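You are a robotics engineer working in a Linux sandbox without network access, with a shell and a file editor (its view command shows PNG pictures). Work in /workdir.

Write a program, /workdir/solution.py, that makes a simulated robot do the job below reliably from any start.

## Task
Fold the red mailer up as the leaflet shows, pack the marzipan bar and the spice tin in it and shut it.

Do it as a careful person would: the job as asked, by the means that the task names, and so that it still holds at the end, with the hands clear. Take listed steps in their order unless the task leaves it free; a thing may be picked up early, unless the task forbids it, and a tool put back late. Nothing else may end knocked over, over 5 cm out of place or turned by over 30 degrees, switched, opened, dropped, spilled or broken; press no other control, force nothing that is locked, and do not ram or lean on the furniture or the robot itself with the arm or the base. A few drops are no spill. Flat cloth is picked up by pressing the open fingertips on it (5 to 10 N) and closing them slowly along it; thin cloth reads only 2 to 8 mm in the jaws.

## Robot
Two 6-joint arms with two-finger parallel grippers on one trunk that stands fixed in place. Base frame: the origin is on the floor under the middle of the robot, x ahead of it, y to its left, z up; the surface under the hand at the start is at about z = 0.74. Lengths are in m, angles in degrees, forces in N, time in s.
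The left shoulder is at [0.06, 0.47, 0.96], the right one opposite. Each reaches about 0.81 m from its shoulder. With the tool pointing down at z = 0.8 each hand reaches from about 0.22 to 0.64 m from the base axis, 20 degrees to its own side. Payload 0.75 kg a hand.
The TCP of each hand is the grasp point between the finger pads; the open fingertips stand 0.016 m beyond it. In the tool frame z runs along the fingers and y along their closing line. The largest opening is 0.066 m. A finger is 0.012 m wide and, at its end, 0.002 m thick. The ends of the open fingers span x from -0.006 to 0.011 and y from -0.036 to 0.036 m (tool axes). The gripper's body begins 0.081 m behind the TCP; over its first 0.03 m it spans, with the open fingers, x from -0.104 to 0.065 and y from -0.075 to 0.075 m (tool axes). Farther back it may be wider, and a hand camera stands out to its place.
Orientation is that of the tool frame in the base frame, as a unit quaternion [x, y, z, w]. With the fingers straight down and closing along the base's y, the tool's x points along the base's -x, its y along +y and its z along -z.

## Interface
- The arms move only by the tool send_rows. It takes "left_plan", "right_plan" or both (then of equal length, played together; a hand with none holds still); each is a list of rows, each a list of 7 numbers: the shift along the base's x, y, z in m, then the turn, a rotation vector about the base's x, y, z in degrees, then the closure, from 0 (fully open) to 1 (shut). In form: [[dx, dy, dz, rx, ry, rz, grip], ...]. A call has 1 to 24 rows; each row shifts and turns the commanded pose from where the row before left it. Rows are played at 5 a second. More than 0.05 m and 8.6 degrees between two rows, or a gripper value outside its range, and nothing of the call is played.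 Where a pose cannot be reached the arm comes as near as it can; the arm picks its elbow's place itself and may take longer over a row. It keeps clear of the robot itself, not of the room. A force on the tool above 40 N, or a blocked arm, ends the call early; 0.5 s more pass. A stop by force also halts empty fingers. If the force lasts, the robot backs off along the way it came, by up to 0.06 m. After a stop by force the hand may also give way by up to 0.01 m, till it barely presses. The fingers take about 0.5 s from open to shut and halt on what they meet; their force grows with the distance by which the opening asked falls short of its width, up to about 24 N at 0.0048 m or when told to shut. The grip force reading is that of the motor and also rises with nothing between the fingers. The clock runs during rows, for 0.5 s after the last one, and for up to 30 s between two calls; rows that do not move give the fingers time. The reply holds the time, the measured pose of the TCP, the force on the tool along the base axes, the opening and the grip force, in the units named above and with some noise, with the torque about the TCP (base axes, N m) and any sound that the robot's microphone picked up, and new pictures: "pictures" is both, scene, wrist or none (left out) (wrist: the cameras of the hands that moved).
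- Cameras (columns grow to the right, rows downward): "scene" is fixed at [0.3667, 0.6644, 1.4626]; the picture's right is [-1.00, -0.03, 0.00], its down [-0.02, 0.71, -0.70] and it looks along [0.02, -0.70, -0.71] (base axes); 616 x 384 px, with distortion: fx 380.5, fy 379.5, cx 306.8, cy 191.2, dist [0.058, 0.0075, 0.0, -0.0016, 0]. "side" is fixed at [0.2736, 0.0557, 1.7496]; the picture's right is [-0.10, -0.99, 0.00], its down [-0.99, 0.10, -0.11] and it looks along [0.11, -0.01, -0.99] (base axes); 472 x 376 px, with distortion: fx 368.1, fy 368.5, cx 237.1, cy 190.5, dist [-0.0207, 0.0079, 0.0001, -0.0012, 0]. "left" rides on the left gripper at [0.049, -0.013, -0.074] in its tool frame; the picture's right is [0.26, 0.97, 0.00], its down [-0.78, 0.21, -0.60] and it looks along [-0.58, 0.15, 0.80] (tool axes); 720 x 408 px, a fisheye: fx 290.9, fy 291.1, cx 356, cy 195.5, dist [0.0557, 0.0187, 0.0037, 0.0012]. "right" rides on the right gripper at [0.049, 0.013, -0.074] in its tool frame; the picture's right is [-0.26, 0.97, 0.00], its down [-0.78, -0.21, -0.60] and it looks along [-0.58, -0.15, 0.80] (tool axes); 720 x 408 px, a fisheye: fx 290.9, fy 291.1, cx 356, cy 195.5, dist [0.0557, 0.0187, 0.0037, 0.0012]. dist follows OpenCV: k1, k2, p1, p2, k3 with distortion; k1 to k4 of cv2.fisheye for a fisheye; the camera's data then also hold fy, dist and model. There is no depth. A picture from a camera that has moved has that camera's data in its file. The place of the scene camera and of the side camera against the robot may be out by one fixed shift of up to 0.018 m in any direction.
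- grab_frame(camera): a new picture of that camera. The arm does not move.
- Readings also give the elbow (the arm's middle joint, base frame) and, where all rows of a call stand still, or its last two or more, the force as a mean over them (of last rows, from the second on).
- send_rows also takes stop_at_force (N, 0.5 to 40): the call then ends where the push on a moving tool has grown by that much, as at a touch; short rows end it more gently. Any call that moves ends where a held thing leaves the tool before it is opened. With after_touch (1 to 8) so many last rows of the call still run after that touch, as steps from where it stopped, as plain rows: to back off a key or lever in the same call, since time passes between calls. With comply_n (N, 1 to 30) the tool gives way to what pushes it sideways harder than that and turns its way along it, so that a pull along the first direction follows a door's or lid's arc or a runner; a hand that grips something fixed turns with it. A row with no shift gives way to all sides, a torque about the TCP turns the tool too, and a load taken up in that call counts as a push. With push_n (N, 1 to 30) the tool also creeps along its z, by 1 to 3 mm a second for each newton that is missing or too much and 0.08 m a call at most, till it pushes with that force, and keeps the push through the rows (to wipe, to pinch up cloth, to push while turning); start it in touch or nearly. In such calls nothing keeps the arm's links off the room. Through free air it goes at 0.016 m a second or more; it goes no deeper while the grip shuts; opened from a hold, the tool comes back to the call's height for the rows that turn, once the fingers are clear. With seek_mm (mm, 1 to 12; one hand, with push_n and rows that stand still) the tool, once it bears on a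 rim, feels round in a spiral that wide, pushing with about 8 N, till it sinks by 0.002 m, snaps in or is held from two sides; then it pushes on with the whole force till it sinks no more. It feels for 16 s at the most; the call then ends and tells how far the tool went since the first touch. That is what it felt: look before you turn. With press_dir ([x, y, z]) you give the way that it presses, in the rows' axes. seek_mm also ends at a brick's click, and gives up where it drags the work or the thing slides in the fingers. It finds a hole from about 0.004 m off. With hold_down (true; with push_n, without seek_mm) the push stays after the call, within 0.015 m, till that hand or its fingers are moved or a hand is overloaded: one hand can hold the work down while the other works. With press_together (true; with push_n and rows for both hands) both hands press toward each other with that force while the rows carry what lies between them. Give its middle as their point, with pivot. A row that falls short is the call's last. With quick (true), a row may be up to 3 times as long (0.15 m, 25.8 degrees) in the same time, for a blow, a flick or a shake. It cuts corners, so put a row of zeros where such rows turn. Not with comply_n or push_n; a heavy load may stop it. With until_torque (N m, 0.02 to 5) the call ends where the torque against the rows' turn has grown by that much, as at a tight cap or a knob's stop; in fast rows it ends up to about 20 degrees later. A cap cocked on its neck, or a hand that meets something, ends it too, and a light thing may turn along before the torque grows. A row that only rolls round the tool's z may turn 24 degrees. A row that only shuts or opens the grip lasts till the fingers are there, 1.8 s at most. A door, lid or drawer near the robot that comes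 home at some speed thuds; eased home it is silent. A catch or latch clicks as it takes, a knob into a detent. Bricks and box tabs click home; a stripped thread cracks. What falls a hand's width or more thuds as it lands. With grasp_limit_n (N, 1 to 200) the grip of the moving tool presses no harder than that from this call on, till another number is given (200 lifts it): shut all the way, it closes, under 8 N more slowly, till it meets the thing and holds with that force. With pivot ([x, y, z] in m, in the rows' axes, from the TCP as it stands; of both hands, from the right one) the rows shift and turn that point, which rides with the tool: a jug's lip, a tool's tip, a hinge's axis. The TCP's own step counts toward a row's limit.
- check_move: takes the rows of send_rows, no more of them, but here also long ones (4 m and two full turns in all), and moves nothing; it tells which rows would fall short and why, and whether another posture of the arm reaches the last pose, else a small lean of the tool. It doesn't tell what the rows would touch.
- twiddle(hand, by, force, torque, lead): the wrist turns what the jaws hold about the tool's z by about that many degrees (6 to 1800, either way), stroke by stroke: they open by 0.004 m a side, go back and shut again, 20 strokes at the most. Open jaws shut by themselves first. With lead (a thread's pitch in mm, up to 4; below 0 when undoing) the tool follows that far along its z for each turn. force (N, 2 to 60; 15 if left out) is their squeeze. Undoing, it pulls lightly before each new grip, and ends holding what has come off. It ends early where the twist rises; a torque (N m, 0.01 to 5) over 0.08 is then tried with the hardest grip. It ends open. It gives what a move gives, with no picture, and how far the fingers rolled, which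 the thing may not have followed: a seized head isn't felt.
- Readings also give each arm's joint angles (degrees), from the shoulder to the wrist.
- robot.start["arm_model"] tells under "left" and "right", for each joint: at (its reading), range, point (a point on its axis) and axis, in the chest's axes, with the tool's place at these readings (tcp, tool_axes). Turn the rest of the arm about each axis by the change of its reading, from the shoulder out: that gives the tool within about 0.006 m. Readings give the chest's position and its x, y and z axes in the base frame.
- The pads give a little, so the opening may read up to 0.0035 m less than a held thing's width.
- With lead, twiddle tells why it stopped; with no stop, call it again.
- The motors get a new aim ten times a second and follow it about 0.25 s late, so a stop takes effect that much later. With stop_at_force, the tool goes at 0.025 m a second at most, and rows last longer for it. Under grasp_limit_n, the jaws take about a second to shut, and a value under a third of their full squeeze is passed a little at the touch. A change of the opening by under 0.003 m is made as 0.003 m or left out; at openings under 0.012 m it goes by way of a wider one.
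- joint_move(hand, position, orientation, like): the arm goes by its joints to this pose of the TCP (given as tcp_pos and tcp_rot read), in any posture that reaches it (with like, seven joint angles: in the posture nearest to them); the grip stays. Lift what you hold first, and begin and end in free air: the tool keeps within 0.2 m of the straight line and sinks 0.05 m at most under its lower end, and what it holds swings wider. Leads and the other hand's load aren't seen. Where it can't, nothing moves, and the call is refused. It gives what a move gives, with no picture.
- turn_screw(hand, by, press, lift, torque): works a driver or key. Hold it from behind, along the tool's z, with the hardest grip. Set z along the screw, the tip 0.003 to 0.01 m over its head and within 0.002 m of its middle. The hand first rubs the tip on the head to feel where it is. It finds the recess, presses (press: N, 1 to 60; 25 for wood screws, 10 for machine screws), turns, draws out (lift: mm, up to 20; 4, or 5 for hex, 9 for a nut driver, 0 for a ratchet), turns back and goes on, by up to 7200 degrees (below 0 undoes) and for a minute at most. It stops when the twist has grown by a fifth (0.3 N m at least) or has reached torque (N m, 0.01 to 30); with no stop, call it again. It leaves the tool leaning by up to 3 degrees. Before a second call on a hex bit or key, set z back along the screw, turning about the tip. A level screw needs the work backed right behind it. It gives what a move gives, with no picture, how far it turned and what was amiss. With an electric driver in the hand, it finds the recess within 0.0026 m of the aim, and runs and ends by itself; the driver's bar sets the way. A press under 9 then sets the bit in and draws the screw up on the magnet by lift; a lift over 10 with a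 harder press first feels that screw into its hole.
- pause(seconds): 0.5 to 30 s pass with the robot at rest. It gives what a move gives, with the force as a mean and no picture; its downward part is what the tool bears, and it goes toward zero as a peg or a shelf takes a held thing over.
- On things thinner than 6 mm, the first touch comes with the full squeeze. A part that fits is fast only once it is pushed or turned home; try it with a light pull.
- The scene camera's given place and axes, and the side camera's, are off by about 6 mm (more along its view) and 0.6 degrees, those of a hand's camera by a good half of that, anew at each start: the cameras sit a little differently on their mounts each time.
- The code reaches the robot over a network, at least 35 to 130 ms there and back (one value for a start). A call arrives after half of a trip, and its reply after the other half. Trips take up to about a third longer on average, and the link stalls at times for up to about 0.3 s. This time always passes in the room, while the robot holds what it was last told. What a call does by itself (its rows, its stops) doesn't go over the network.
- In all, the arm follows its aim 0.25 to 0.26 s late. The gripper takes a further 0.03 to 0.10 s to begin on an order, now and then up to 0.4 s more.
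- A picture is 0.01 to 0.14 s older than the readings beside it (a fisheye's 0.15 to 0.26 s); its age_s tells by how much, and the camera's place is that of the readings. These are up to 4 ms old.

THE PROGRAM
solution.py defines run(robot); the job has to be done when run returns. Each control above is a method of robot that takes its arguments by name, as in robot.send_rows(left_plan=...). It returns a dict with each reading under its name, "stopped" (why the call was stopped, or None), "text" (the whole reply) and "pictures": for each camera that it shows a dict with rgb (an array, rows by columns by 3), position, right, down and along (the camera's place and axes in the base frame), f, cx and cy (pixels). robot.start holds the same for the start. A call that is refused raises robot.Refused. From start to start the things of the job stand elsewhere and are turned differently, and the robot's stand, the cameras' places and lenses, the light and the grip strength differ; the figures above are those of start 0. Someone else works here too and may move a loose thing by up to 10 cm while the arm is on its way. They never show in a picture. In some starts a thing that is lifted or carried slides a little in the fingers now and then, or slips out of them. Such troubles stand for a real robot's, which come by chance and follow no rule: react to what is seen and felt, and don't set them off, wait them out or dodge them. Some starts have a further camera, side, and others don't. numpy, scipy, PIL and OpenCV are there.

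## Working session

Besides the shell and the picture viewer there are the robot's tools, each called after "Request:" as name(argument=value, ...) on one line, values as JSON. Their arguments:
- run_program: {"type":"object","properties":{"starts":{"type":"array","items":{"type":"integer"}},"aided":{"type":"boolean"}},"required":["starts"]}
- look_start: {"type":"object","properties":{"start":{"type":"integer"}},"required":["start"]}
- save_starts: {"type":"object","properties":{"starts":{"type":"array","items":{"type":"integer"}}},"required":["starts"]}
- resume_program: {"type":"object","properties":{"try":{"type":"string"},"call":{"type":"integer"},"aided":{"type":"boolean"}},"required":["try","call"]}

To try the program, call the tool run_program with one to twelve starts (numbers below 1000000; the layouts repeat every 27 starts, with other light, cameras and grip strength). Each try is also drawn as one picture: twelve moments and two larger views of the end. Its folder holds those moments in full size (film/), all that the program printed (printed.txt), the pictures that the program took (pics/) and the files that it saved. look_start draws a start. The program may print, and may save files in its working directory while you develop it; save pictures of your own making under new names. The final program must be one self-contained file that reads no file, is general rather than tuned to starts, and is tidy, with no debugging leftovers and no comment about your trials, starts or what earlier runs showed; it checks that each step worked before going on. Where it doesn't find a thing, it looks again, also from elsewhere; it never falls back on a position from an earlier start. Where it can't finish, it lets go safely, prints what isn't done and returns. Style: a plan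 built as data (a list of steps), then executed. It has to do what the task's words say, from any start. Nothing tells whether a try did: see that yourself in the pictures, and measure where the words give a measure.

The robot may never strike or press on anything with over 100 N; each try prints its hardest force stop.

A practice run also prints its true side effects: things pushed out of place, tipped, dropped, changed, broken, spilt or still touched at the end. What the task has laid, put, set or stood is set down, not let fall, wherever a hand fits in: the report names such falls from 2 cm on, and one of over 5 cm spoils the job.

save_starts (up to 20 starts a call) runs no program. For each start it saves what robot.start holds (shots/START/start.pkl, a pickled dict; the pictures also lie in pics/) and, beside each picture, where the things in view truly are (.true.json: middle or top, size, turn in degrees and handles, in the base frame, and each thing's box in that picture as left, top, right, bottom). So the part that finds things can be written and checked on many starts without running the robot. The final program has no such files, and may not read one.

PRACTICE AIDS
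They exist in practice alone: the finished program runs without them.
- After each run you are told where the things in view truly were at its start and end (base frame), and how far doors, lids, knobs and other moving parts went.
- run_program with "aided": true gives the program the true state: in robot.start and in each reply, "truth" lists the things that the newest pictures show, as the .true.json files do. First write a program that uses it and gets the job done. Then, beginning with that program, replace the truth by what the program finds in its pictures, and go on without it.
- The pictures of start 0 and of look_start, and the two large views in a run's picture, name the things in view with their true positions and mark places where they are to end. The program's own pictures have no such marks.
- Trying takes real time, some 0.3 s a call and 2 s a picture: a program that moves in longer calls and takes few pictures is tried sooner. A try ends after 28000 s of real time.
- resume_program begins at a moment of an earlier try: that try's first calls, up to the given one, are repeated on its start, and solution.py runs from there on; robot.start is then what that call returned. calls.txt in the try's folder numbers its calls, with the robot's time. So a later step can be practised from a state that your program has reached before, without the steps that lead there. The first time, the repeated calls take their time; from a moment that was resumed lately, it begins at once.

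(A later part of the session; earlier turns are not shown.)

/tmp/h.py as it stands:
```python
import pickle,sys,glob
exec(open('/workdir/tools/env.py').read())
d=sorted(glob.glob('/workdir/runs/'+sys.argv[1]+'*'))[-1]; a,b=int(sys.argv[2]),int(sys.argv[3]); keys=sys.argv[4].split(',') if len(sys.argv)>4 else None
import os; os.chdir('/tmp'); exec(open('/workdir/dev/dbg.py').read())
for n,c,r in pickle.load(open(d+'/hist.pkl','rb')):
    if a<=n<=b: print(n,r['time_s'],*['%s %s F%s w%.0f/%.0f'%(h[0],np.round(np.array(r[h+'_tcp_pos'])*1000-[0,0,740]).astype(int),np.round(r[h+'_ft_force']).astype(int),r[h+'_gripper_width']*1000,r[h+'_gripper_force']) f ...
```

View /workdir/runs/056_start19/film.png

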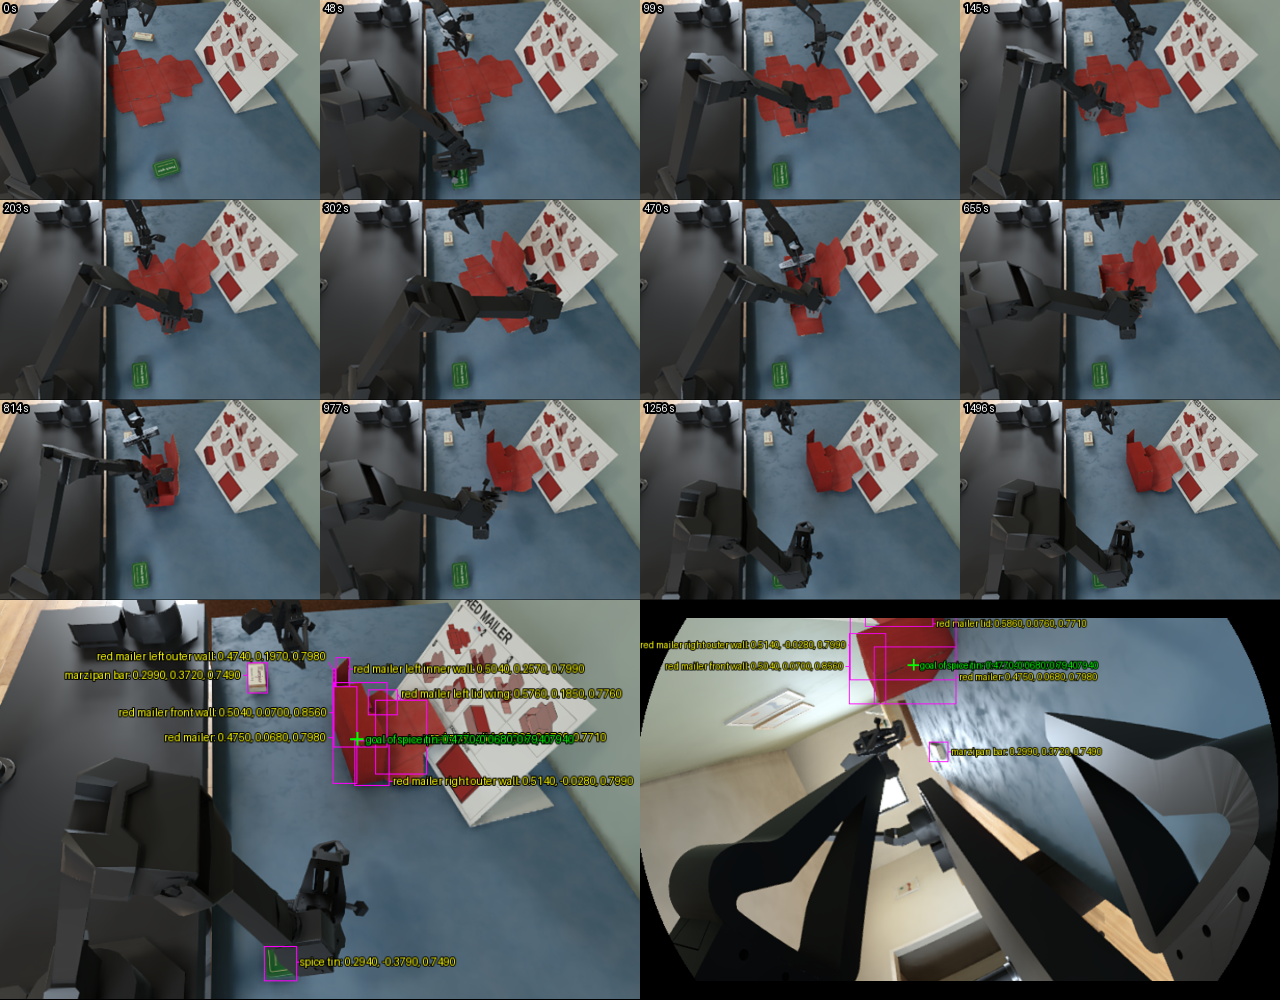

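```bash
cd /workdir && cat tools/h.py tools/env.py tools/dry2.py; python3 tools/h.py 056_19 468 479 B,lid lr
```

```text
# h.py RUN a b keys hands
import pickle,sys,glob
exec(open('/workdir/tools/env.py').read())
np.set_printoptions(formatter={'float':lambda v:'%.0f'%v})
a,b=int(sys.argv[2]),int(sys.argv[3]); keys=sys.argv[4].split(',') if len(sys.argv)>4 else None; hs=sys.argv[5] if len(sys.argv)>5 else 'lr'
for n,k,step,where,tips,place,c,r in history(sys.argv[1]):
    if a<=n<=b and k!='grab_frame': print(n,'>'.join(w for w in where if w.split(':')[0] not in('call','send','_attempt','attempt'))[:44],*['%s%s m%s w%.0f'%(h[0],tips[h][0],tips[h][0]-tips[h][1],r[h+'_gripper_width']*1000) for h in HANDS if h[0] in hs],tr(r,keys))
import sys, glob, pickle, time, json
sys.path.insert(0,'/workdir/tools')
for _f in sorted(glob.glob('/workdir/src/[a-y]_*.py')): exec(compile(open(_f).read(),_f,'exec'))
from load import load
np.set_printoptions(precision=2, suppress=True, linewidth=200)
def draw(E, view, eye=None):
    im=view.picture['rgb'][...,::-1].copy(); eye=E.camera(view) if eye is None else eye
    P,U,N,O,free,band=E.edges(view,eye)
    for u,f,b in zip(U,free,band): cv2.circle(im,(int(round(u[0])),int(round(u[1]))),1,(0,255,255) if f else (0,255,0) if b>2 else (255,255,255),-1)
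    return im[::-1,::-1].copy()
def sheet(ims,cols=2,name='out/a.png',width=1600):
    ims=list(ims)
    while len(ims)%cols: ims.append(np.zeros_like(ims[0]))
    g=np.vstack([np.hstack(ims[i:i+cols]) for i in range(0,len(ims),cols)])
    if g.shape[1]>width: g=cv2.resize(g,None,fx=width/g.shape[1],fy=width/g.shape[1],interpolation=cv2.INTER_AREA)
    cv2.imwrite('/workdir/'+name,g)
def saved(f):
    h,pic,q,w,e,truth,qs,ws=pickle.load(open(f,'rb')); E=Estimate(e['mounts']); vars(E).update(e); return View(h,pic,q,w,E.mounts[h]),E,truth

import os; _cwd=os.getcwd(); os.chdir('/tmp'); exec(open('/workdir/dev/dbg.py').read().split('class Spy')[0]); os.chdir(_cwd)
def true_place(T):
    m=[t for t in things({'truth':T}) if t['name']=='red mailer']
    return np.array([m[0]['centre'][0]*1000,m[0]['centre'][1]*1000,m[0]['yaw']+90]) if m else None
def true_angles(T): return {LONG[k]:v for k,v in ang({'truth':T}).items()}
BRIEF={v:k for k,v in LONG.items()}
def folder(run): return sorted(glob.glob('/workdir/runs/'+run+'*'))[-1] if run[-1]=='_' or '_' not in run else '/workdir/runs/'+run.replace('_','_start')
def history(run):
    f=open(folder(run)+'/hist.pkl','rb')
    while True:
        try: yield pickle.load(f)
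        except EOFError: return
def est(e): E=Estimate(e['mounts']); vars(E).update(e); return E
def dumped(f):
    vs,rest,truth=pickle.load(open(f,'rb')); rest=[est(x) if isinstance(x,dict) and 'mounts' in x else x for x in rest]; d=os.path.dirname(f)
    grabs=[int(l.split()[0]) for l in open(d+'/calls.txt') if 'grab_frame' in l]; files=[f for f in sorted(glob.glob(d+'/pics/*.png'),key=lambda f:int(os.path.basename(f).split('_')[0])) if not os.path.basename(f).startswith('000')]
    name=dict(zip(grabs[::-1],files[::-1]))
    return [View(h,dict(p,rgb=cv2.imread(name[n])[...,::-1].copy()),q,w,rest[0].mounts[h]) for h,n,p,q,w in vs],rest,truth
# dry run of the real skills: dry(func, args, box, angles)
exec(open('/workdir/tools/check.py').read())
_on=on; _last={}
def on(panel,point,angles):
    global _last
    _last={k:v for k,v in angles.items()} if len(angles)<8 else {}
    return _on(panel,point,angles)
_fold_up=fold_up
_moved=moved
class Dry(Rig):
    def __init__(s, box, angles):
        s.estimate=E=Estimate({}); E.put(box,1,1); s.ang=dict(angles); s.at={}; s.n=s.failures=0; s.load={h:np.zeros(3) for h in HANDS}; s.force=dict(s.load)
        for k,v in angles.items(): E.expect(k,v,1)
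        s.width={h:0 for h in HANDS}; s.moments=[]; s.bad={}; s.tags={}; s.holder=None; s.clicks=0; s.trail={h:[] for h in HANDS}; s.slide=None
        E.update=lambda *a:0; E.agreement=lambda *a:(99,0); s.box0=E.box
    def aim(s,hand,pose,opening=0,force=(0,0,0)):
        global _last
        a=Rig.aim(s,hand,pose,opening,force); a.folds={k.replace('left',hand):v for k,v in _last.items()}; _last={}; return a
    def aimed(s,h): return s.at[h]
    def tool(s,h): return s.at[h].pose if h in s.at else sided(h,tool_at([300,400,1000],-Z))
    def miss(s,h): return np.zeros(3)
    settle=learn=look=call=lambda *a,**k: None
    def swing(s,aims):
        s.q={h:backward(h,s.at[h].pose if h in s.at else aims[h].pose if h in aims else s.tool(h)) for h in HANDS}; s.opening={h:s.at[h].opening if h in s.at else 0 for h in HANDS}
        s.ang=s.estimate.angles
        qs={h:w for h,w in s.routes(aims).items() if h in s.at}
        for t in range(1,12) if qs else ():
            at=dict(s.at); at.update({h:Aim(forward(h,w[t])[0],aims[h].opening) for h,w in qs.items()})
            for k,v in gaps(s.estimate.box,s.ang,at).items():
                if v<(-5 if k[0]=='hands' else 8) and k[0] in ['hands']+[h[0] for h in qs]: s.bad.setdefault('SWING %s:%s/%s'%(k[0],k[1][:4],short(k[2])),[]).append((s.n+1,v))
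        s.follow({h:[Aim(a.pose,a.opening)] for h,a in aims.items()},swing=True)
    def grip(s,h,w,**k): a=s.at[h]; s.follow({h:[Aim(a.pose,w or getattr(s,'thick',0))]}); return s.width[h]
    def drive(s,paths,*a,**k): s.follow(paths,drive=True)
    def follow(s,paths,*a,**kw):
        box=s.estimate.box
        for i in range(max(map(len,paths.values()))):
            old={} if kw.get('swing') else dict(s.at)
            for h,p in paths.items():
                s.at[h]=p[min(i,len(p)-1)]
                for k,v in getattr(s.at[h],'folds',{}).items(): s.ang[k]=max(v,min(s.ang.get(k,0),s.rest.get(k.split()[-1],0))) if not kw.get('drive') else max(v,min(s.ang.get(k,0),s.rest.get(k.split()[-1],0)))
                if s.at[h].opening==0 and hasattr(s,'thick'): s.at[h]=Aim(s.at[h].pose,s.thick)
                s.width[h]=s.at[h].opening
            if s.slide is not None and kw.get('drive'):
                sh=min(1,(i+1)/4); box=standing(*s.estimate.place+(s.slide-s.estimate.place)*sh**np.array([.7,.7,1]))
            s.n+=1; s.moments.append((box,dict(s.ang),dict(s.at)))
            tag='%d%s'%(s.n,''.join('/%d'%v for h in paths for v in getattr(s.at[h],'folds',{}).values()))
            for k,v in gaps(*s.moments[-1]).items():
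                if s.only and k[2] not in('platform','leaflet',''): continue
                if v<(-1 if k[1][:3]=='tip' and k[2]=='table' else -9 if k[1][:3]=='tip' else -2 if k[1][:3]=='fin' else 6 if k[2] in('platform','leaflet') else -5 if k[0]=='hands' else 3): s.bad.setdefault('%s:%s/%s'%(k[0],k[1][:4],short(k[2])),[]).append((s.n,v))
            for h,pose in [(h,blend(old.get(h,a).pose@shift(TIP),a.pose@shift(TIP),t)@shift(-TIP)) for h,a in s.at.items() for t in (.2,.4,.6,.8,1)]:
                q=backward(h,pose); d=np.linalg.norm(pose[:3,3]-WRIST*pose[:3,2]-SHOULDER[h])
                for k,v,bad in (('reach',d,d>592),('bend',q[4],q[4]<12 or q[4]>120),('roll4',q[3],abs(q[3])>167),('roll6',q[5],abs(q[5])>167),('shoulder',q[1],q[1]>77)):
                    if bad: s.bad.setdefault(h[0]+':'+k,[]).append((s.n,v))
            s.tags[s.n]=tag
def tell(r,head=''):
    out=[]
    for k,v in r.bad.items():
        rows=sorted({n for n,_ in v}); runs=[[rows[0]]]
        for n in rows[1:]:
            if n==runs[-1][-1]+1: runs[-1].append(n)
            else: runs.append([n])
        out.append('%s %.0f..%.0f @%s'%(k,min(x for _,x in v),max(x for _,x in v),','.join((r.tags[u[0]] if not r.only else str(u[0]))+('-%d'%u[-1] if len(u)>1 else '') for u in runs[:3])))
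    if out or not r.only: print(head,' | '.join(out))
def dry(func,args=(),box=(412,0,0),angles={},after={},lookouts=None,only=False,show=(),az=150,el=30,cols=4,rest={},**kw):
    r=Dry(box,angles); r.only=only; r.rest=dict(dict(back=50,front=0,ear=92,wing=0),**rest); vars(r).update(kw)
    look_from(r,PROFILE)
    func(r,*args)
    for k,v in after.items(): r.estimate.expect(k,v,1)
    look_from(r,OVERHEAD,PROFILE)
    if lookouts: look_from(r,HIGH,ASIDE,OVERHEAD)
    tell(r,'%s%s %s:'%(func.__name__,[a for a in args if isinstance(a,str)],tuple(int(v) for v in box)))
    if show: sheet([render(*r.moments[i-1],az=az,el=el,tag=str(i)) for i in show],cols)
    return r
HALF={'back':51,'left wing':14}; BACK=dict(HALF,back=87); W=dict(HALF,back=72,front=83); EARSR=dict(W,**{'right back ear':97,'right front ear':97},back=70,front=71)
EARS=dict(EARSR,**{'left back ear':97,'left front ear':97})
def side(h,o,t,i): return {h+' outer':o,h+' top':t,h+' inner':i}
def locked(h): return dict(side(h,90,82,98),**{h+' back ear':90,h+' front ear':90},back=88,front=88)
LIFTR=dict(EARS,**side('right',14,24,4)); KNEER=dict(EARS,**side('right',10,63,2)); UP=dict(KNEER,back=88,front=85); RIGHT=dict(UP,**locked('right'))
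LIFTL=dict(RIGHT,**side('left',14,24,4)); KNEEL=dict(RIGHT,**side('left',10,63,2)); TRAY=dict(RIGHT,**locked('left')); WL=dict(TRAY,**{'left wing':94}); WINGS=dict(WL,**{'right wing':94}); TUCK=dict(WINGS,tuck=49); SHUT=dict(TUCK,lid=91,tuck=88)
ALL=[(raise_back,(),NEAR,{},HALF,None),(fold_back,(),FAR,HALF,BACK,None),(fold_front,(),FAR,BACK,W,None),(fold_ears,('right',),MIDWAY,W,EARSR,None),(fold_ears,('left',),MIDWAY,EARSR,EARS,None),
 (lift_side,('right',),CENTRAL,EARS,LIFTR,None),(bend_knee,('right',),CENTRAL,LIFTR,KNEER,None),(stand_walls,(),CENTRAL,KNEER,UP,None),(roll_side,('right',),CENTRAL,UP,RIGHT,None),
 (lift_side,('left',),CENTRAL,RIGHT,LIFTL,None),(bend_knee,('left',),CENTRAL,LIFTL,KNEEL,None),(roll_side,('left',),CENTRAL,KNEEL,TRAY,None),
 (fold_wing,('left',),LAST,TRAY,WL,1),(fold_wing,('right',),LAST,WL,WINGS,1),(fold_tuck,(),LAST,WINGS,TUCK,1),(shut_lid,(),LAST,TUCK,SHUT,1)]
def glance(*a): pass
_lock=lock_side
def lock_side(*a):
    with suppress(Trouble): _lock(*a)
exec(sys.argv[1])
468 lift_side:1456>release:1135>follow:955 l[-16 264 94] m[-1 1 -2] w0 r[-18 31 104] m[2 -2 0] w0 (403,1,741 y-2 t0) B=87.9 lid=-0.0
469 survey:1936>survey:1219>look_from:1198>swing l[-5 166 189] m[-0 1 -1] w66 r[-2 -166 190] m[3 -1 -0] w66 (403,1,741 y-2 t0) 
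472 survey:1936>survey:1219>look_from:1198>swing l[4 281 107] m[-1 1 -3] w66 r[5 -281 109] m[0 -1 -1] w66 (403,1,741 y-2 t0) 
475 bend_knee:1464>approach:1952>swing:1001 l[-16 260 83] m[-1 1 9] w0 r[31 -62 190] m[50 -124 86] w0 (403,1,741 y-2 t0) lid=-0.0
476 bend_knee:1464>approach:1952>swing:1001 l[-14 260 76] m[1 -0 2] w0 r[-14 67 118] m[5 6 14] w0 (413,72,780 y2 t44) lid=66.6
479 withdraw:1152>retrace:1026 l[-14 260 75] m[1 0 1] w0 r[-14 67 118] m[5 5 14] w0 (413,72,780 y2 t44) lid=67.5
```

```bash
cd /workdir && cat src/b_card.py src/a_geom.py
```

```text
# ---------------------------------------------------------------- the mailer's blank
# Its own axes: x from the floor's middle toward the lid, y to the left, z up from the table.

CARD = 2.8
RIM = 66.3  # the height of a finished side wall
MOST_FACES = 14


def mirrored(half):
    return half + [(x, -y) for x, y in half[::-1]]


def describe_blank():
    """For each panel: its parent, its crease (a point, and the axis it folds up about) and its outline."""
    panels = {
        'floor': (None, None, None, mirrored([(-56.5, 98.3), (56.5, 98.3)])),
        'front': ('floor', (-56.5, 0), Y, mirrored([(-119.1, 94.5), (-56.5, 94.5)])),
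        'back': ('floor', (56.5, 0), -Y, mirrored([(56.5, 94.5), (119.7, 94.5)])),
        'lid': ('back', (119.7, 0), -Y, mirrored([(119.7, 87.5), (229, 87.5)])),
        'tuck': ('lid', (229, 0), -Y,
                 mirrored([(229, 80), (268, 80), (275.3, 78.3), (281.2, 73.5), (284.6, 67), (285.6, 60)])),
    }
    ear = [(61, 95), (117.7, 95), (115.8, 121.2), (102.4, 145.6), (64.5, 145.6), (61, 142)]
    wing = [(122.7, 87), (129.8, 103.9), (144.8, 121.5), (171, 139.2), (204.7, 139.2), (222.5, 87)]
    for side, s in zip(HANDS, (1, -1)):
        for name, parent, crease, outline in (
                ('front ear', 'front', 95, [(-x, y) for x, y in ear]),
                ('back ear', 'back', 95, ear),
                ('outer', 'floor', 98.3, [(-58.2, 98.3), (58.2, 98.3), (58.2, 161.3), (-58.2, 161.3)]),
                ('top', side + ' outer', 161.3, [(-54.2, 161.3), (54.2, 161.3), (54, 168), (-54, 168)]),
                ('inner', side + ' top', 168, [(-54, 168), (54, 168), (51.1, 228.1), (-51.1, 228.1)]),
                ('wing', 'lid', 87, wing)):
            panels[f'{side} {name}'] = (parent, (0, s * crease), s * X, [(x, s * y) for x, y in outline])
    return panels


def points_along(corners, spacing, offset=0.0):
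    """Points along a polygon's sides, and the side that each lies on."""
    counts = np.maximum(np.linalg.norm(np.roll(corners, -1, 0) - corners, axis=1) // spacing, 1).astype(int)
    side = np.repeat(np.arange(len(corners)), counts)
    share = np.concatenate([(np.arange(count) + offset) / count for count in counts])[:, None]
    return corners[side] + share * (np.roll(corners, -1, 0) - corners)[side], side


class Panel:
    """A flat convex piece of the blank."""

    def __init__(self, name, parent, crease, axis, outline):
        self.parent, self.axis = parent, axis
        self.crease = crease and np.array([*crease, CARD / 2])
        self.corners = corners = np.array(outline, float)
        normals = unit((np.roll(corners, -1, 0) - corners)[:, ::-1] * [1, -1])
        normals *= np.sign(((corners - corners.mean(0)) * normals).sum(1))[:, None]
        self.normals = np.resize(np.vstack([np.c_[normals, 0 * normals[:, 0]], Z, -Z]), (MOST_FACES, 3))
        self.limits = np.resize(np.r_[(corners * normals).sum(1), CARD, 0], MOST_FACES)
        middle = np.c_[corners, np.full(len(corners), CARD / 2)]
        self.shape = points_along(middle, 20)[0]
        rim, side = points_along(middle, 4, 0.5)
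        notch = (name == 'front') & (rim[:, 0] < -119) & (abs(rim[:, 1]) < 12)
        tabs = (abs(rim[:, 1]) > 228) & (abs(abs(rim[:, 0]) - 30) < 12)
        self.rim, self.outward = rim[~notch & ~tabs], self.normals[side[~notch & ~tabs]]
        self.cut = None

    def holds(self, points):
        return (points @ self.normals.T < self.limits).all(1)


def make_panels():
    """The panels, each knowing which points of its rim are cut and which lie on a crease."""
    panels = {name: Panel(name, *data) for name, data in describe_blank().items()}
    for panel in panels.values():
        panel.cut = ~np.any([next_one.holds(panel.rim + panel.outward) for next_one in panels.values()], 0)
    return panels


PANELS = make_panels()
CREASES = list(PANELS)[1:]


def fold_up(angles):
    """The pose of each panel, in the mailer's axes, at these crease angles."""
    poses = {'floor': np.eye(4)}
    for name in CREASES:
        panel = PANELS[name]
        poses[name] = poses[panel.parent] @ spin(panel.axis * angles.get(name, 0), panel.crease)
    return poses


def solids(poses):
    """The outward normals of the faces of the panels at these poses, and how far out along them the faces lie."""
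    normals = np.array([PANELS[name].normals @ pose[:3, :3].T for name, pose in poses.items()])
    limits = [PANELS[name].limits + own @ pose[:3, 3] for own, (name, pose) in zip(normals, poses.items())]
    return normals, np.array(limits)


def first_hit(poses, origin, rays):
    """How far along each ray it meets the first panel, or infinity."""
    normals, limits = solids(poses)
    rate = normals @ rays.T
    reach = (limits - normals @ origin)[..., None] / np.where(abs(rate) < 1e-9, 1e-9, rate)
    enters, leaves = np.where(rate < -1e-9, reach, 0).max(1), np.where(rate < -1e-9, np.inf, reach).min(1)
    return np.where(enters < leaves, enters, np.inf).min(0)


def carried_by(crease):
    """The panels that move when this crease bends."""
    return [crease] + [name for child in CREASES if PANELS[child].parent == crease for name in carried_by(child)]


def rolled(side, outer, knee):
    """The crease angles of a side, by that of its outer wall and the bend from there to its inner wall."""
    top = np.interp(knee, (0, 20, 45, 135, 150, 180), (0, 11, 33, 122, 115, 90))
    return {side + ' outer': outer, side + ' top': top, side + ' inner': knee - top}


def states_of(crease):
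    """The angles that a crease may stand at; an outer wall stands for its whole side."""
    if crease.endswith('outer'):
        return [rolled(crease.split()[0], outer, knee) for outer in range(0, 97, 6) for knee in range(0, 181, 12)]
    least, most, step = {'front': (0, 106, 3), 'back': (0, 102, 2), 'lid': (-8, 100, 2), 'tuck': (-5, 115, 5),
                         'ear': (-24, 128, 4), 'wing': (-4, 128, 4)}[crease.split()[-1]]
    return [{crease: angle} for angle in range(least, most, step)]
from contextlib import suppress
from copy import deepcopy

import cv2
import numpy as np
from scipy.ndimage import map_coordinates
from scipy.optimize import least_squares
from scipy.spatial.transform import Rotation

# Lengths are in mm and angles in degrees; a pose is a 4 x 4 matrix.
HANDS = ('left', 'right')
TABLE = 740.0
EASEL = 630.0  # nothing of the leaflet's easel stands nearer than this
X, Y, Z = np.eye(3)
RAD = np.pi / 180


def sin(a):
    return np.sin(np.radians(a))


def cos(a):
    return np.cos(np.radians(a))


def unit(v):
    v = np.asarray(v, float)
    return v / (np.linalg.norm(v, axis=-1, keepdims=True) + 1e-12)


def shift(v):
    pose = np.eye(4)
    pose[:3, 3] = v
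    return pose


def spin(vector, about=(0, 0, 0)):
    """The turn by a rotation vector about a point."""
    pose = np.eye(4)
    pose[:3, :3] = cv2.Rodrigues(np.asarray(vector, float) * RAD)[0]
    pose[:3, 3] = about - pose[:3, :3] @ np.asarray(about, float)
    return pose


def rotation_vector(matrix):
    return Rotation.from_matrix(matrix[:3, :3]).as_rotvec(degrees=True)


def apply(pose, points):
    return np.asarray(points, float) @ pose[:3, :3].T + pose[:3, 3]


def inverse(pose):
    result = np.eye(4)
    result[:3, :3] = pose[:3, :3].T
    result[:3, 3] = -pose[:3, :3].T @ pose[:3, 3]
    return result


def blend(a, b, share):
    pose = spin(rotation_vector(b @ inverse(a)) * share) @ a
    pose[:3, 3] = a[:3, 3] + (b[:3, 3] - a[:3, 3]) * share
    return pose


# ---------------------------------------------------------------- arms

SHOULDER = {'left': np.array([60.0, 470, 960]), 'right': np.array([60.0, -470, 960])}
UPPER_ARM, FOREARM, WRIST = 305.9, 300.0, 199.7


def forward(hand, q, longer=(0, 0)):
    """The tool's pose at joint angles q, the joints' axes and points on them."""
    waist = spin(Z * q[0])
    upper = waist @ spin(Y * (q[1] - 90))
    fore = upper @ spin(Y * q[2])
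    rolled = fore @ spin(X * q[3])
    bent = rolled @ spin(Y * q[4])
    elbow = SHOULDER[hand] + upper[:3, 0] * (UPPER_ARM + longer[0])
    wrist = elbow + fore[:3, 0] * (FOREARM + longer[1])
    pose = bent @ spin(X * q[5]) @ spin(Y * 90)
    pose[:3, 3] = wrist + bent[:3, 0] * WRIST
    axes = np.array([Z, waist[:3, 1], waist[:3, 1], fore[:3, 0], rolled[:3, 1], bent[:3, 0]])
    return pose, axes, np.array([SHOULDER[hand], SHOULDER[hand], elbow, wrist, wrist, wrist])


def backward(hand, pose, longer=(0, 0)):
    """The joint angles that put the tool at this pose."""
    a, b = UPPER_ARM + longer[0], FOREARM + longer[1]
    w = pose[:3, 3] - WRIST * pose[:3, 2] - SHOULDER[hand]
    d = min(np.linalg.norm(w), a + b - 0.1)
    waist = np.arctan2(w[1], w[0]) / RAD
    rise = (np.arctan2(w[2], np.hypot(w[0], w[1])) + np.arccos((a * a + d * d - b * b) / (2 * a * d))) / RAD
    elbow = 180 - np.arccos((a * a + b * b - d * d) / (2 * a * b)) / RAD
    local = inverse(spin(Z * waist) @ spin(Y * (elbow - rise))) @ pose
    bend = np.arccos(np.clip(local[0, 2], -1, 1)) / RAD
    roll = np.arctan2(local[1, 2], -local[2, 2]) / RAD
    local = inverse(spin(X * roll) @ spin(Y * bend)) @ local
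    return np.array([waist, 90 - rise, elbow, roll, bend, np.arctan2(local[2, 1], local[1, 1]) / RAD])


def read_pose(reply, hand):
    pose = shift(np.array(reply[hand + '_tcp_pos']) * 1000)
    pose[:3, :3] = Rotation.from_quat(reply[hand + '_tcp_rot']).as_matrix()
    return pose


# ---------------------------------------------------------------- cameras

def camera_pose(picture):
    pose = shift(np.array(picture['position']) * 1000)
    pose[:3, :3] = Rotation.from_matrix(np.c_[picture['right'], picture['down'], picture['along']]).as_matrix()
    return pose


def to_pixels(picture, points):
    """Where points, given in a fisheye camera's own axes, lie in its picture."""
    k = picture['dist']
    r = np.hypot(points[..., 0], points[..., 1]) + 1e-9
    t = np.arctan2(r, points[..., 2])
    s = t * (1 + t**2 * (k[0] + t**2 * (k[1] + t**2 * (k[2] + t**2 * k[3])))) / r
    return points[..., :2] * s[..., None] * [picture['f'], picture['fy']] + [picture['cx'], picture['cy']]


def to_rays(picture, pixels):
    k = picture['dist']
    p = (np.asarray(pixels, float) - [picture['cx'], picture['cy']]) / [picture['f'], picture['fy']]
    t = r = np.linalg.norm(p, axis=-1, keepdims=True) + 1e-9
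    for _ in range(10):
        t = r / (1 + t**2 * (k[0] + t**2 * (k[1] + t**2 * (k[2] + t**2 * k[3]))))
    return np.concatenate([p / r * np.sin(t), np.cos(t)], -1)


def sample(image, pixels):
    return map_coordinates(image, [pixels[..., 1], pixels[..., 0]], order=1, mode='nearest')
```

```bash
cd /workdir && cat tools/check.py | head -90; python3 tools/dry2.py "dry(bend_knee,('left',),(406,4,-2),LIFTL,KNEEL,show=(2,3,4))"
```

```text
exec(open('/workdir/tools/env.py').read())
from scipy.spatial import cKDTree
def hull(lo, hi, step):
    """lo/hi: (z, x0, x1, y0, y1) -> surface points, faces"""
    P=[]; n=max(2,int(abs(hi[0]-lo[0])/step)+1)
    for i,t in enumerate(np.linspace(0,1,n)):
        z,x0,x1,y0,y1=np.array(lo)*(1-t)+np.array(hi)*t
        xs=np.linspace(x0,x1,max(2,int(abs(x1-x0)/step)+1)); ys=np.linspace(y0,y1,max(2,int(abs(y1-y0)/step)+1))
        P+=[(x,y,z) for a,x in enumerate(xs) for b,y in enumerate(ys) if i in (0,n-1) or a in (0,len(xs)-1) or b in (0,len(ys)-1)]
    c=lambda s:[(s[1],s[3],s[0]),(s[2],s[3],s[0]),(s[2],s[4],s[0]),(s[1],s[4],s[0])]
    A,B=c(lo),c(hi)
    return np.array(P), np.array([A,B]+[[A[i],A[(i+1)%4],B[(i+1)%4],B[i]] for i in range(4)],float)
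_H={}
def hand_parts(hand,w):
    key=(hand,round(w))
    if key not in _H:
        cy=-13 if hand=='left' else 13; w=w/2; D={}
        for s,n in ((1,'+'),(-1,'-')):
            D['tip'+n]=hull((16,-1,9.3,s*w,s*(w+1.5)),(6,-5,11,s*(w+.5),s*(w+5.5)),2)
            D['fing'+n]=hull((6,-5,11,s*(w+.5),s*(w+5.5)),(-55,-30,25,s*(w+4),s*(w+27)),3)
            D['base'+n]=hull((-55,-30,25,s*(w+4),s*(w+27)),(-81,-25,25,s*(w+4),s*(w+30)),4)
        D['rail']=hull((-81,-30,30,-75,75),(-120,-30,30,-75,75),4); D['eye']=hull((-70,30,65,cy-16,cy+16),(-105,30,65,cy-16,cy+16),4)
        D['d405']=hull((-85,-104,-55,-21,21),(-140,-104,-30,-21,21),4); D['wrist']=hull((-120,-35,35,-35,35),(-225,-35,35,-35,35),6)
        _H[key]=D
    return _H[key]
def gaps(box,angles,aims,extra={}):
    poses={n:inverse(box@p) for n,p in fold_up(angles).items()}; out={}; W={}
    for h,a in aims.items():
        W[h]={k:apply(a.pose,v[0]) for k,v in hand_parts(h,a.opening).items()}
        q=backward(h,a.pose); pts=forward(h,q)[2]; d=unit(pts[3]-pts[2]); e1=unit(np.cross(d,Z)); e2=np.cross(d,e1)
        W[h]['arm']=np.array([pts[3]-d*t+28*(e1*cos(b)+e2*sin(b)) for t in range(0,300,15) for b in range(0,360,45)])
        for k,P in W[h].items():
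            out[h[0],k,'table']=P[:,2].min()-TABLE; out[h[0],k,'platform']=np.maximum(P[:,0]-203,P[:,2]-832).min()
            L=apply(inverse(extra.get('leaflet',shift([645,0,740]))),P); out[h[0],k,'leaflet']=np.max([-(L[:,0]*cos(20)-L[:,2]*sin(20)),abs(L[:,1])-170,L[:,2]-240],0).min()
            for n,p in PANELS.items(): out[h[0],k,n]=(apply(poses[n],P)@p.normals.T-p.limits).max(1).min()
    if len(W)==2: out['hands','','']=cKDTree(np.vstack(list(W['left'].values()))).query(np.vstack(list(W['right'].values()))[::3])[0].min()-15
    return out
def short(n): return ''.join(w[0].upper() if w in HANDS else w[:2] for w in n.split()) if ' ' in n else n
def report(tag,box,angles,aims,limit=5,extra={},quiet=False):
    g=gaps(box,angles,aims,extra); s=tag
    for h,a in aims.items():
        d=np.linalg.norm(a.pose[:3,3]-WRIST*a.pose[:3,2]-SHOULDER[h]); q=backward(h,a.pose)
        s+=' | %s %d%s %s'%(h[0],d,'!!' if d>590 or q[4]<12 or q[4]>120 or abs(q[5])>168 or abs(q[3])>168 or q[1]>79 else '',' '.join('%d'%x for x in q[[1,3,4,5]]))
    t=' '.join('%s:%s/%s=%d'%(k[0],k[1],short(k[2]),round(v+15*(k[0]=='hands'))) for k,v in g.items() if v<(limit if not k[1].startswith('fing') else 0.5) and (not k[1].startswith('tip') or v<-1 and k[2]!='table' and 0))
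    if t or '!!' in s or not quiet: print(s,'|',t)
def render(box,angles,aims,az=-140,el=30,scale=1.15,size=(400,330),tag=''):
    F=[]
    for n,p in fold_up(angles).items(): F.append((apply(box@p,np.c_[PANELS[n].corners,np.full(len(PANELS[n].corners),1.4)]),(70,70,220)))
    for h,a in aims.items():
        for k,v in hand_parts(h,a.opening).items(): F+=[(apply(a.pose,f),(90,200,90) if k=='eye' else (200,160,100) if h=='left' else (150,150,150)) for f in v[1]]
    look=-heading(az,-el); r=unit(np.cross(look,Z)); d=np.cross(look,r); c=apply(box,[0,0,70]); im=np.full((size[1],size[0],3),255,np.uint8); zb=np.full(im.shape[:2],1e9)
    yy,xx=np.mgrid[:size[1],:size[0]]; scale*=0.7
    for P,col in F:
        U=np.c_[(P-c)@r*scale+size[0]/2,(P-c)@d*scale+size[1]/2]; m=np.zeros(zb.shape,np.uint8); I=np.round(U).astype(np.int32); cv2.fillPoly(m,[I],1); cv2.polylines(m,[I],True,2)
        k=np.linalg.lstsq(np.c_[U,np.ones(len(U))],(P-c)@look,rcond=None)[0]; z=np.clip(k[0]*xx+k[1]*yy+k[2],((P-c)@look).min(),((P-c)@look).max()); v=(m>0)&(z<zb+0.3)
        n=unit(np.cross(P[1]-P[0],P[2]-P[1])); im[v]=np.array(col)*(0.6+0.4*abs(n@unit([.3,.5,.8]))); im[v&(m==2)]=0; zb[v]=z[v]
    cv2.putText(im,tag,(4,16),0,0.5,(0,0,0),1); return im
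def sided(h,pose): return pose if h=='left' else MIRROR@pose@MIRROR
def posed(point,az,dip,roll,part=TIP): return tool_at(point,heading(az,dip),spin(heading(az,dip)*roll)[:3,:3]@heading(az,dip+90),part)
def margin(box,angles,aims,ignore=(),who=None):
    g=gaps(box,angles,aims); m={}
    for k,v in g.items():
        if who and k[0] not in (who[0],'hands'): continue
        if k[1][:3] in ('tip','fin') and (k[2] in ('table','floor') or k[2] in ignore or (k[1][:3],k[2]) in ignore): continue
        m[k]=v-(6 if k[2] in ('platform','leaflet') else 0)
    for h,a in aims.items():
        if who and h!=who: continue
        q=backward(h,a.pose); m[h,'joints','']=min((592-np.linalg.norm(a.pose[:3,3]-WRIST*a.pose[:3,2]-SHOULDER[h]))/2,q[4]-8,125-q[4],172-abs(q[3]),172-abs(q[5]),(78-q[1])*2)
    return m
def best(f,bounds,who=None,ignore=(),n=250,seed=0,cap=14,start=None,extra=lambda p:0):
    """f(p) -> list of (box, angles, aims)"""
    rng=np.random.default_rng(seed); lo,hi=np.array(bounds,float).T
    def score(p):
        ms=[margin(*s[:3],ignore,s[3] if len(s)>3 else who) for s in f(p)]; v=np.array([x for m in ms for x in m.values()]); k=min(((x,i,k) for i,m in enumerate(ms) for k,x in m.items()))
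        return -3*np.log(np.exp(-np.minimum(v,99)/3).sum()+np.exp(-cap/3))+extra(p),k
    P=[np.array(start,float)] if start is not None else [lo+(hi-lo)*rng.random(len(lo)) for _ in range(n//4)]
    b=max(((score(p),tuple(p)) for p in P),key=lambda t:t[0][0])
    for i in range(n*3//4):
        p=np.clip(np.array(b[1])+(hi-lo)*rng.normal(size=len(lo))*0.15*(1-i/n)*(rng.random(len(lo))<0.6),lo,hi); s=score(p)
        if s[0]>b[0][0]: b=(s,tuple(p))
    print(np.round(b[1]).astype(int).tolist(),'%.1f'%b[0][0],'%.1f'%b[0][1][0],b[0][1][1:]); return b[1]
def worst(scenes,ignore=(),n=7):
    m={}
    for i,s in enumerate(scenes):
        for k,v in margin(*s[:3],ignore,s[3]).items(): m[k]=min(m.get(k,(99,0)),(v,i))
    print('; '.join('%s/%s %.0f@%d'%(k[1],short(k[2]),*v) for k,v in sorted(m.items(),key=lambda t:t[1])[:n]))
bend_knee['left'] (406, 4, -2): SWING r:rail/tuck 2..2 @2 | r:rail/lid 2..2 @6-24
```

```bash
cd /workdir && for s in 13 14 15 17 18 21 22; do echo "== $s"; grep -v "^    item\|^    held\|^STEP\|^  survey\|fit False" runs/056_start$s/log.txt | cut -c1-170 | head -22; done
```

```text
== 13
  cal [(171, 1), (202, 1), (219, 1), (230, 0), (191, 1), (151, 3), (119, 1), (140, 2)] place [299.1 -13.7 -14.5] err [-1.9 0.3 0.5] t0 
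  glance 195 [0.0 0.0 0.0] place [477.5 0.2 15.6] err [-2.5 -1.8 0.6] t3 F=0/13 B=71/72
    approach 352 110 15
   TEXT 418 stopped in row 3 (right hand): the held thing left the tool; the commanded pose is now the measured one
    renew 423 left [0.1 0.8 -0.4 0.6 -0.1 0.3] -> [0.0 0.7 -0.3 0.6 -0.1 -0.3]
    renew 424 right [0.1 0.8 0.1 0.1 0.2 -1.2] -> [0.1 0.7 -0.0 0.1 0.3 -0.5]
  AMISS ['a move was cut short (stopped in row 3 (right hand): the held thing left the tool; the commanded pose is now the measured one)']
   TEXT 484 heard: click, click
    approach 525 30 133
  AMISS ['the mailer is not where it was', 'the mailer cannot be made out']
    approach 551 0 163
  AMISS ['the mailer is not where it was', 'the mailer cannot be made out']
    approach 577 0 167
  AMISS ['the mailer is not where it was', 'the mailer cannot be made out']
    approach 603 0 161
  AMISS ['the mailer is not where it was', 'the mailer cannot be made out']
    approach 629 0 163
  AMISS ['the mailer is not where it was', 'the mailer cannot be made out']
END 651 1614.2 (497,73,811 y-1 t101) B=88.0 F=88.6 Lbe=95.8 Lfe=95.2 Li=4.3 Lo=15.5 Lt=23.3 Lw=12.7 Rfe=89.5 Ri=94.9 Ro=89.6 lid=33.4
== 14
  cal [(213, 4), (194, 1), (226, 2), (214, 0), (186, 5), (194, 2), (157, 8), (123, 3)] place [347.9 20.8 32.8] err [1.9 0.8 0.8] t0 
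  glance 194 [0.0 0.0 0.0] place [474.2 -1.0 16.3] err [2.2 1.0 0.3] t4 F=-0/13 B=71/72
   TEXT 443 heard: click, click
    approach 482 16 159
  AMISS ['the mailer is not where it was']
    renew 499 left [5.0 -0.2 0.2 0.9 -0.1 -2.7] -> [4.9 -0.1 0.0 1.0 0.2 -2.6]
    renew 500 right [-2.8 0.4 0.7 -0.1 -0.2 0.3] -> [-2.8 0.4 0.6 -0.4 -0.3 0.4]
    approach 502 0 102
    fit True 1205 135 [478.4 -39.3 -1.3]
  AMISS ['the mailer is not where it was']
    approach 521 0 71
    fit True 1410 124 [575.2 -107.2 36.9]
  AMISS ['the mailer is not where it was']
    renew 541 left [0.0 -4.8 3.2 0.1 -1.8 -0.1] -> [0.0 -5.0 3.3 0.1 -2.0 -0.1]
    renew 542 right [0.2 -3.8 3.6 -0.5 -1.6 -1.2] -> [0.2 -3.8 3.5 -0.5 -1.6 -1.2]
    approach 544 20 174
    fit True 661 89 [573.6 -151.2 59.2]
    fit True 1419 154 [573.1 -151.2 59.2]
  AMISS ['the mailer is not where it was']
    renew 564 left [-0.1 -5.6 4.7 0.2 -2.7 -0.4] -> [-0.0 -5.9 5.4 0.1 -3.1 -0.4]
    renew 565 right [0.1 -4.2 0.7 -0.3 -0.7 0.0] -> [0.1 -3.9 0.1 -0.2 -0.4 0.2]
    approach 567 200 12
== 15
  cal [(199, 1), (190, 1), (206, 1), (200, 1), (163, 5), (155, 3), (135, 3), (140, 3)] place [332.2 -27.7 16.7] err [7.2 -1.7 -0.3] t0 
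  glance 201 [0.0 0.0 0.0] place [475.1 -0.7 16.9] err [7.1 -2.7 -0.1] t4 F=-0/13 B=71/72
   TEXT 438 stopped in row 3 (right hand): the held thing left the tool; the commanded pose is now the measured one
    renew 443 left [0.1 0.7 -0.6 0.8 -0.3 0.0] -> [0.1 0.8 -0.5 -0.0 -0.3 0.3]
    renew 444 right [0.2 0.5 -0.8 0.1 -0.3 -0.7] -> [0.2 0.2 -0.8 -0.1 -0.4 -0.4]
  AMISS ['a move was cut short (stopped in row 3 (right hand): the held thing left the tool; the commanded pose is now the measured one)']
    fit True 738 84 [412.0 2.3 -1.8]
   TEXT 501 heard: click, click
    approach 540 29 141
  AMISS ['the mailer is not where it was', 'the mailer cannot be made out']
    approach 566 0 172
  AMISS ['the mailer is not where it was', 'the mailer cannot be made out']
    approach 592 0 175
  AMISS ['the mailer is not where it was', 'the mailer cannot be made out']
    approach 618 0 175
  AMISS ['the mailer is not where it was', 'the mailer cannot be made out']
    approach 644 0 173
  AMISS ['the mailer is not where it was', 'the mailer cannot be made out']
END 666 1621.7 (497,75,824 y-4 t121) B=88.2 F=88.5 Lbe=93.6 Lfe=91.7 Li=4.7 Lo=15.9 Lt=23.2 Lw=16.7 Rbe=89.5 Rfe=89.5 Ro=89.6 lid=32.9
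== 17
  cal [(178, 0), (200, 0), (156, 1), (245, 3), (192, 2), (206, 6), (119, 1), (131, 4)] place [335.6 21.1 -28.5] err [-2.4 -0.9 -0.5] t0 
  glance 196 [0.0 0.0 0.0] place [477.0 -1.1 16.0] err [-4.0 -2.1 -0.0] t3 F=-0/14 B=71/71
    pressed 360 ('l', array([0.1, -4.3, 8.7]))
   TEXT 429 heard: click, click
    approach 468 14 132
    renew 481 right [-0.4 -0.0 -0.5 -3.2 0.3 2.8] -> [0.6 0.0 0.3 -0.3 0.0 0.2]
  AMISS ['the mailer is not where it was', 'the mailer cannot be made out']
    approach 495 0 160
  AMISS ['the mailer is not where it was', 'the mailer cannot be made out']
    approach 521 0 160
  AMISS ['the mailer is not where it was', 'the mailer cannot be made out']
    approach 547 2 156
  AMISS ['the mailer is not where it was', 'the mailer cannot be made out']
    approach 573 1 160
  AMISS ['the mailer is not where it was', 'the mailer cannot be made out']
END 595 1517.5 (475,75,798 y3 t88) B=88.0 F=88.9 Lbe=96.5 Lfe=97.9 Li=5.1 Lo=15.0 Lt=24.9 Lw=13.8 Rfe=89.5 Ri=95.2 Ro=89.6 lid=32.8
== 18
  cal [(159, 2), (186, 4), (174, 3), (231, 4), (144, 2), (163, 5), (110, 1), (128, 1)] place [306.7 16.9 -20.6] err [3.7 -0.1 -0.6] t0 
  glance 203 [0.0 0.0 0.0] place [475.0 -2.9 15.4] err [3.0 -3.9 -0.6] t4 F=-0/12 B=71/72
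    approach 359 125 12
    pressed 365 ('l', array([0.4, -5.9, 12.3]))
  AMISS ['a finger has not come down on the spot to be held']
   TEXT 458 heard: click, click
    approach 499 30 134
  AMISS ['the mailer is not where it was']
    renew 516 left [4.1 -0.2 0.5 0.7 0.2 -2.3] -> [4.0 -0.1 0.3 0.7 0.3 -2.3]
    renew 517 right [-3.2 0.2 -0.3 -1.6 0.3 1.4] -> [-3.3 0.2 -0.1 -0.9 0.2 0.5]
    approach 519 0 83
    fit True 462 64 [577.6 -16.4 10.8]
    fit True 1045 129 [578.3 -17.8 10.7]
  AMISS ['the mailer is not where it was']
    renew 538 left [-0.2 -5.4 2.2 -0.1 -1.4 -0.0] -> [-0.2 -5.1 1.7 -0.1 -1.1 -0.0]
    approach 540 17 154
    fit True 1074 106 [621.3 -14.3 0.3]
  AMISS ['the mailer is not where it was']
    renew 559 left [-0.1 -5.1 1.6 0.2 -1.1 -0.2] -> [-0.1 -5.1 1.6 0.2 -1.0 -0.2]
    approach 561 154 19
    pressed 562 ('l', array([15.6, -12.7, 69.6])) ('r', array([1.4, -1.7, 13.4]))
    fit True 476 65 [624.1 -12.0 2.2]
== 21
  cal [(189, 1), (159, 1), (235, 2), (220, 2), (168, 3), (169, 2), (132, 0), (93, 0)] place [316.1 33.6 -2.5] err [-1.9 -1.4 0.5] t0 
  glance 193 [0.0 0.0 0.0] place [474.3 0.6 16.2] err [-1.7 -2.4 0.2] t3 F=0/15 B=71/71
   TEXT 437 heard: click, click
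    approach 476 14 157
  AMISS ['the mailer is not where it was', 'the mailer cannot be made out']
    approach 502 8 156
  AMISS ['the mailer is not where it was', 'the mailer cannot be made out']
    approach 528 8 158
  AMISS ['the mailer is not where it was', 'the mailer cannot be made out']
    approach 554 9 158
  AMISS ['the mailer is not where it was', 'the mailer cannot be made out']
    approach 580 9 156
  AMISS ['the mailer is not where it was', 'the mailer cannot be made out']
END 602 1470.6 (452,28,811 y2 t101) F=87.8 Lbe=96.1 Lfe=96.4 Li=1.3 Lo=17.6 Lt=21.5 Lw=14.6 Rbe=89.5 Rfe=89.5 Ri=98.4 Ro=89.6 Rt=80.8
== 22
  cal [(207, 2), (190, 0), (225, 4), (214, 1), (188, 6), (200, 2), (142, 3), (126, 0)] place [340.8 2.3 33.4] err [0.8 1.3 0.4] t0 
  glance 195 [0.0 0.0 0.0] place [474.2 0.8 17.1] err [1.2 1.8 0.1] t5 F=-0/12 B=71/71
    pressed 375 ('l', array([-1.0, -6.3, 10.0]))
  AMISS ['a finger has not come down on the spot to be held']
   TEXT 482 heard: click, click
    approach 521 16 158
  AMISS ['the mailer is not where it was', 'the mailer cannot be made out']
    approach 547 6 162
  AMISS ['the mailer is not where it was', 'the mailer cannot be made out']
    approach 573 6 164
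  AMISS ['the mailer is not where it was', 'the mailer cannot be made out']
    approach 599 6 162
    renew 612 left [0.1 0.0 0.6 -2.1 0.9 3.0] -> [-0.3 -0.5 0.5 0.3 -0.1 -0.3]
  AMISS ['the mailer is not where it was', 'the mailer cannot be made out']
    approach 626 6 161
  AMISS ['the mailer is not where it was', 'the mailer cannot be made out']
END 648 1589.3 (477,59,814 y-1 t105) B=88.0 F=88.5 Lbe=95.3 Lfe=94.5 Li=3.5 Lo=14.9 Lt=24.1 Lw=14.8 Rbe=89.5 Rfe=89.5 Ri=97.9 Ro=89.6
```

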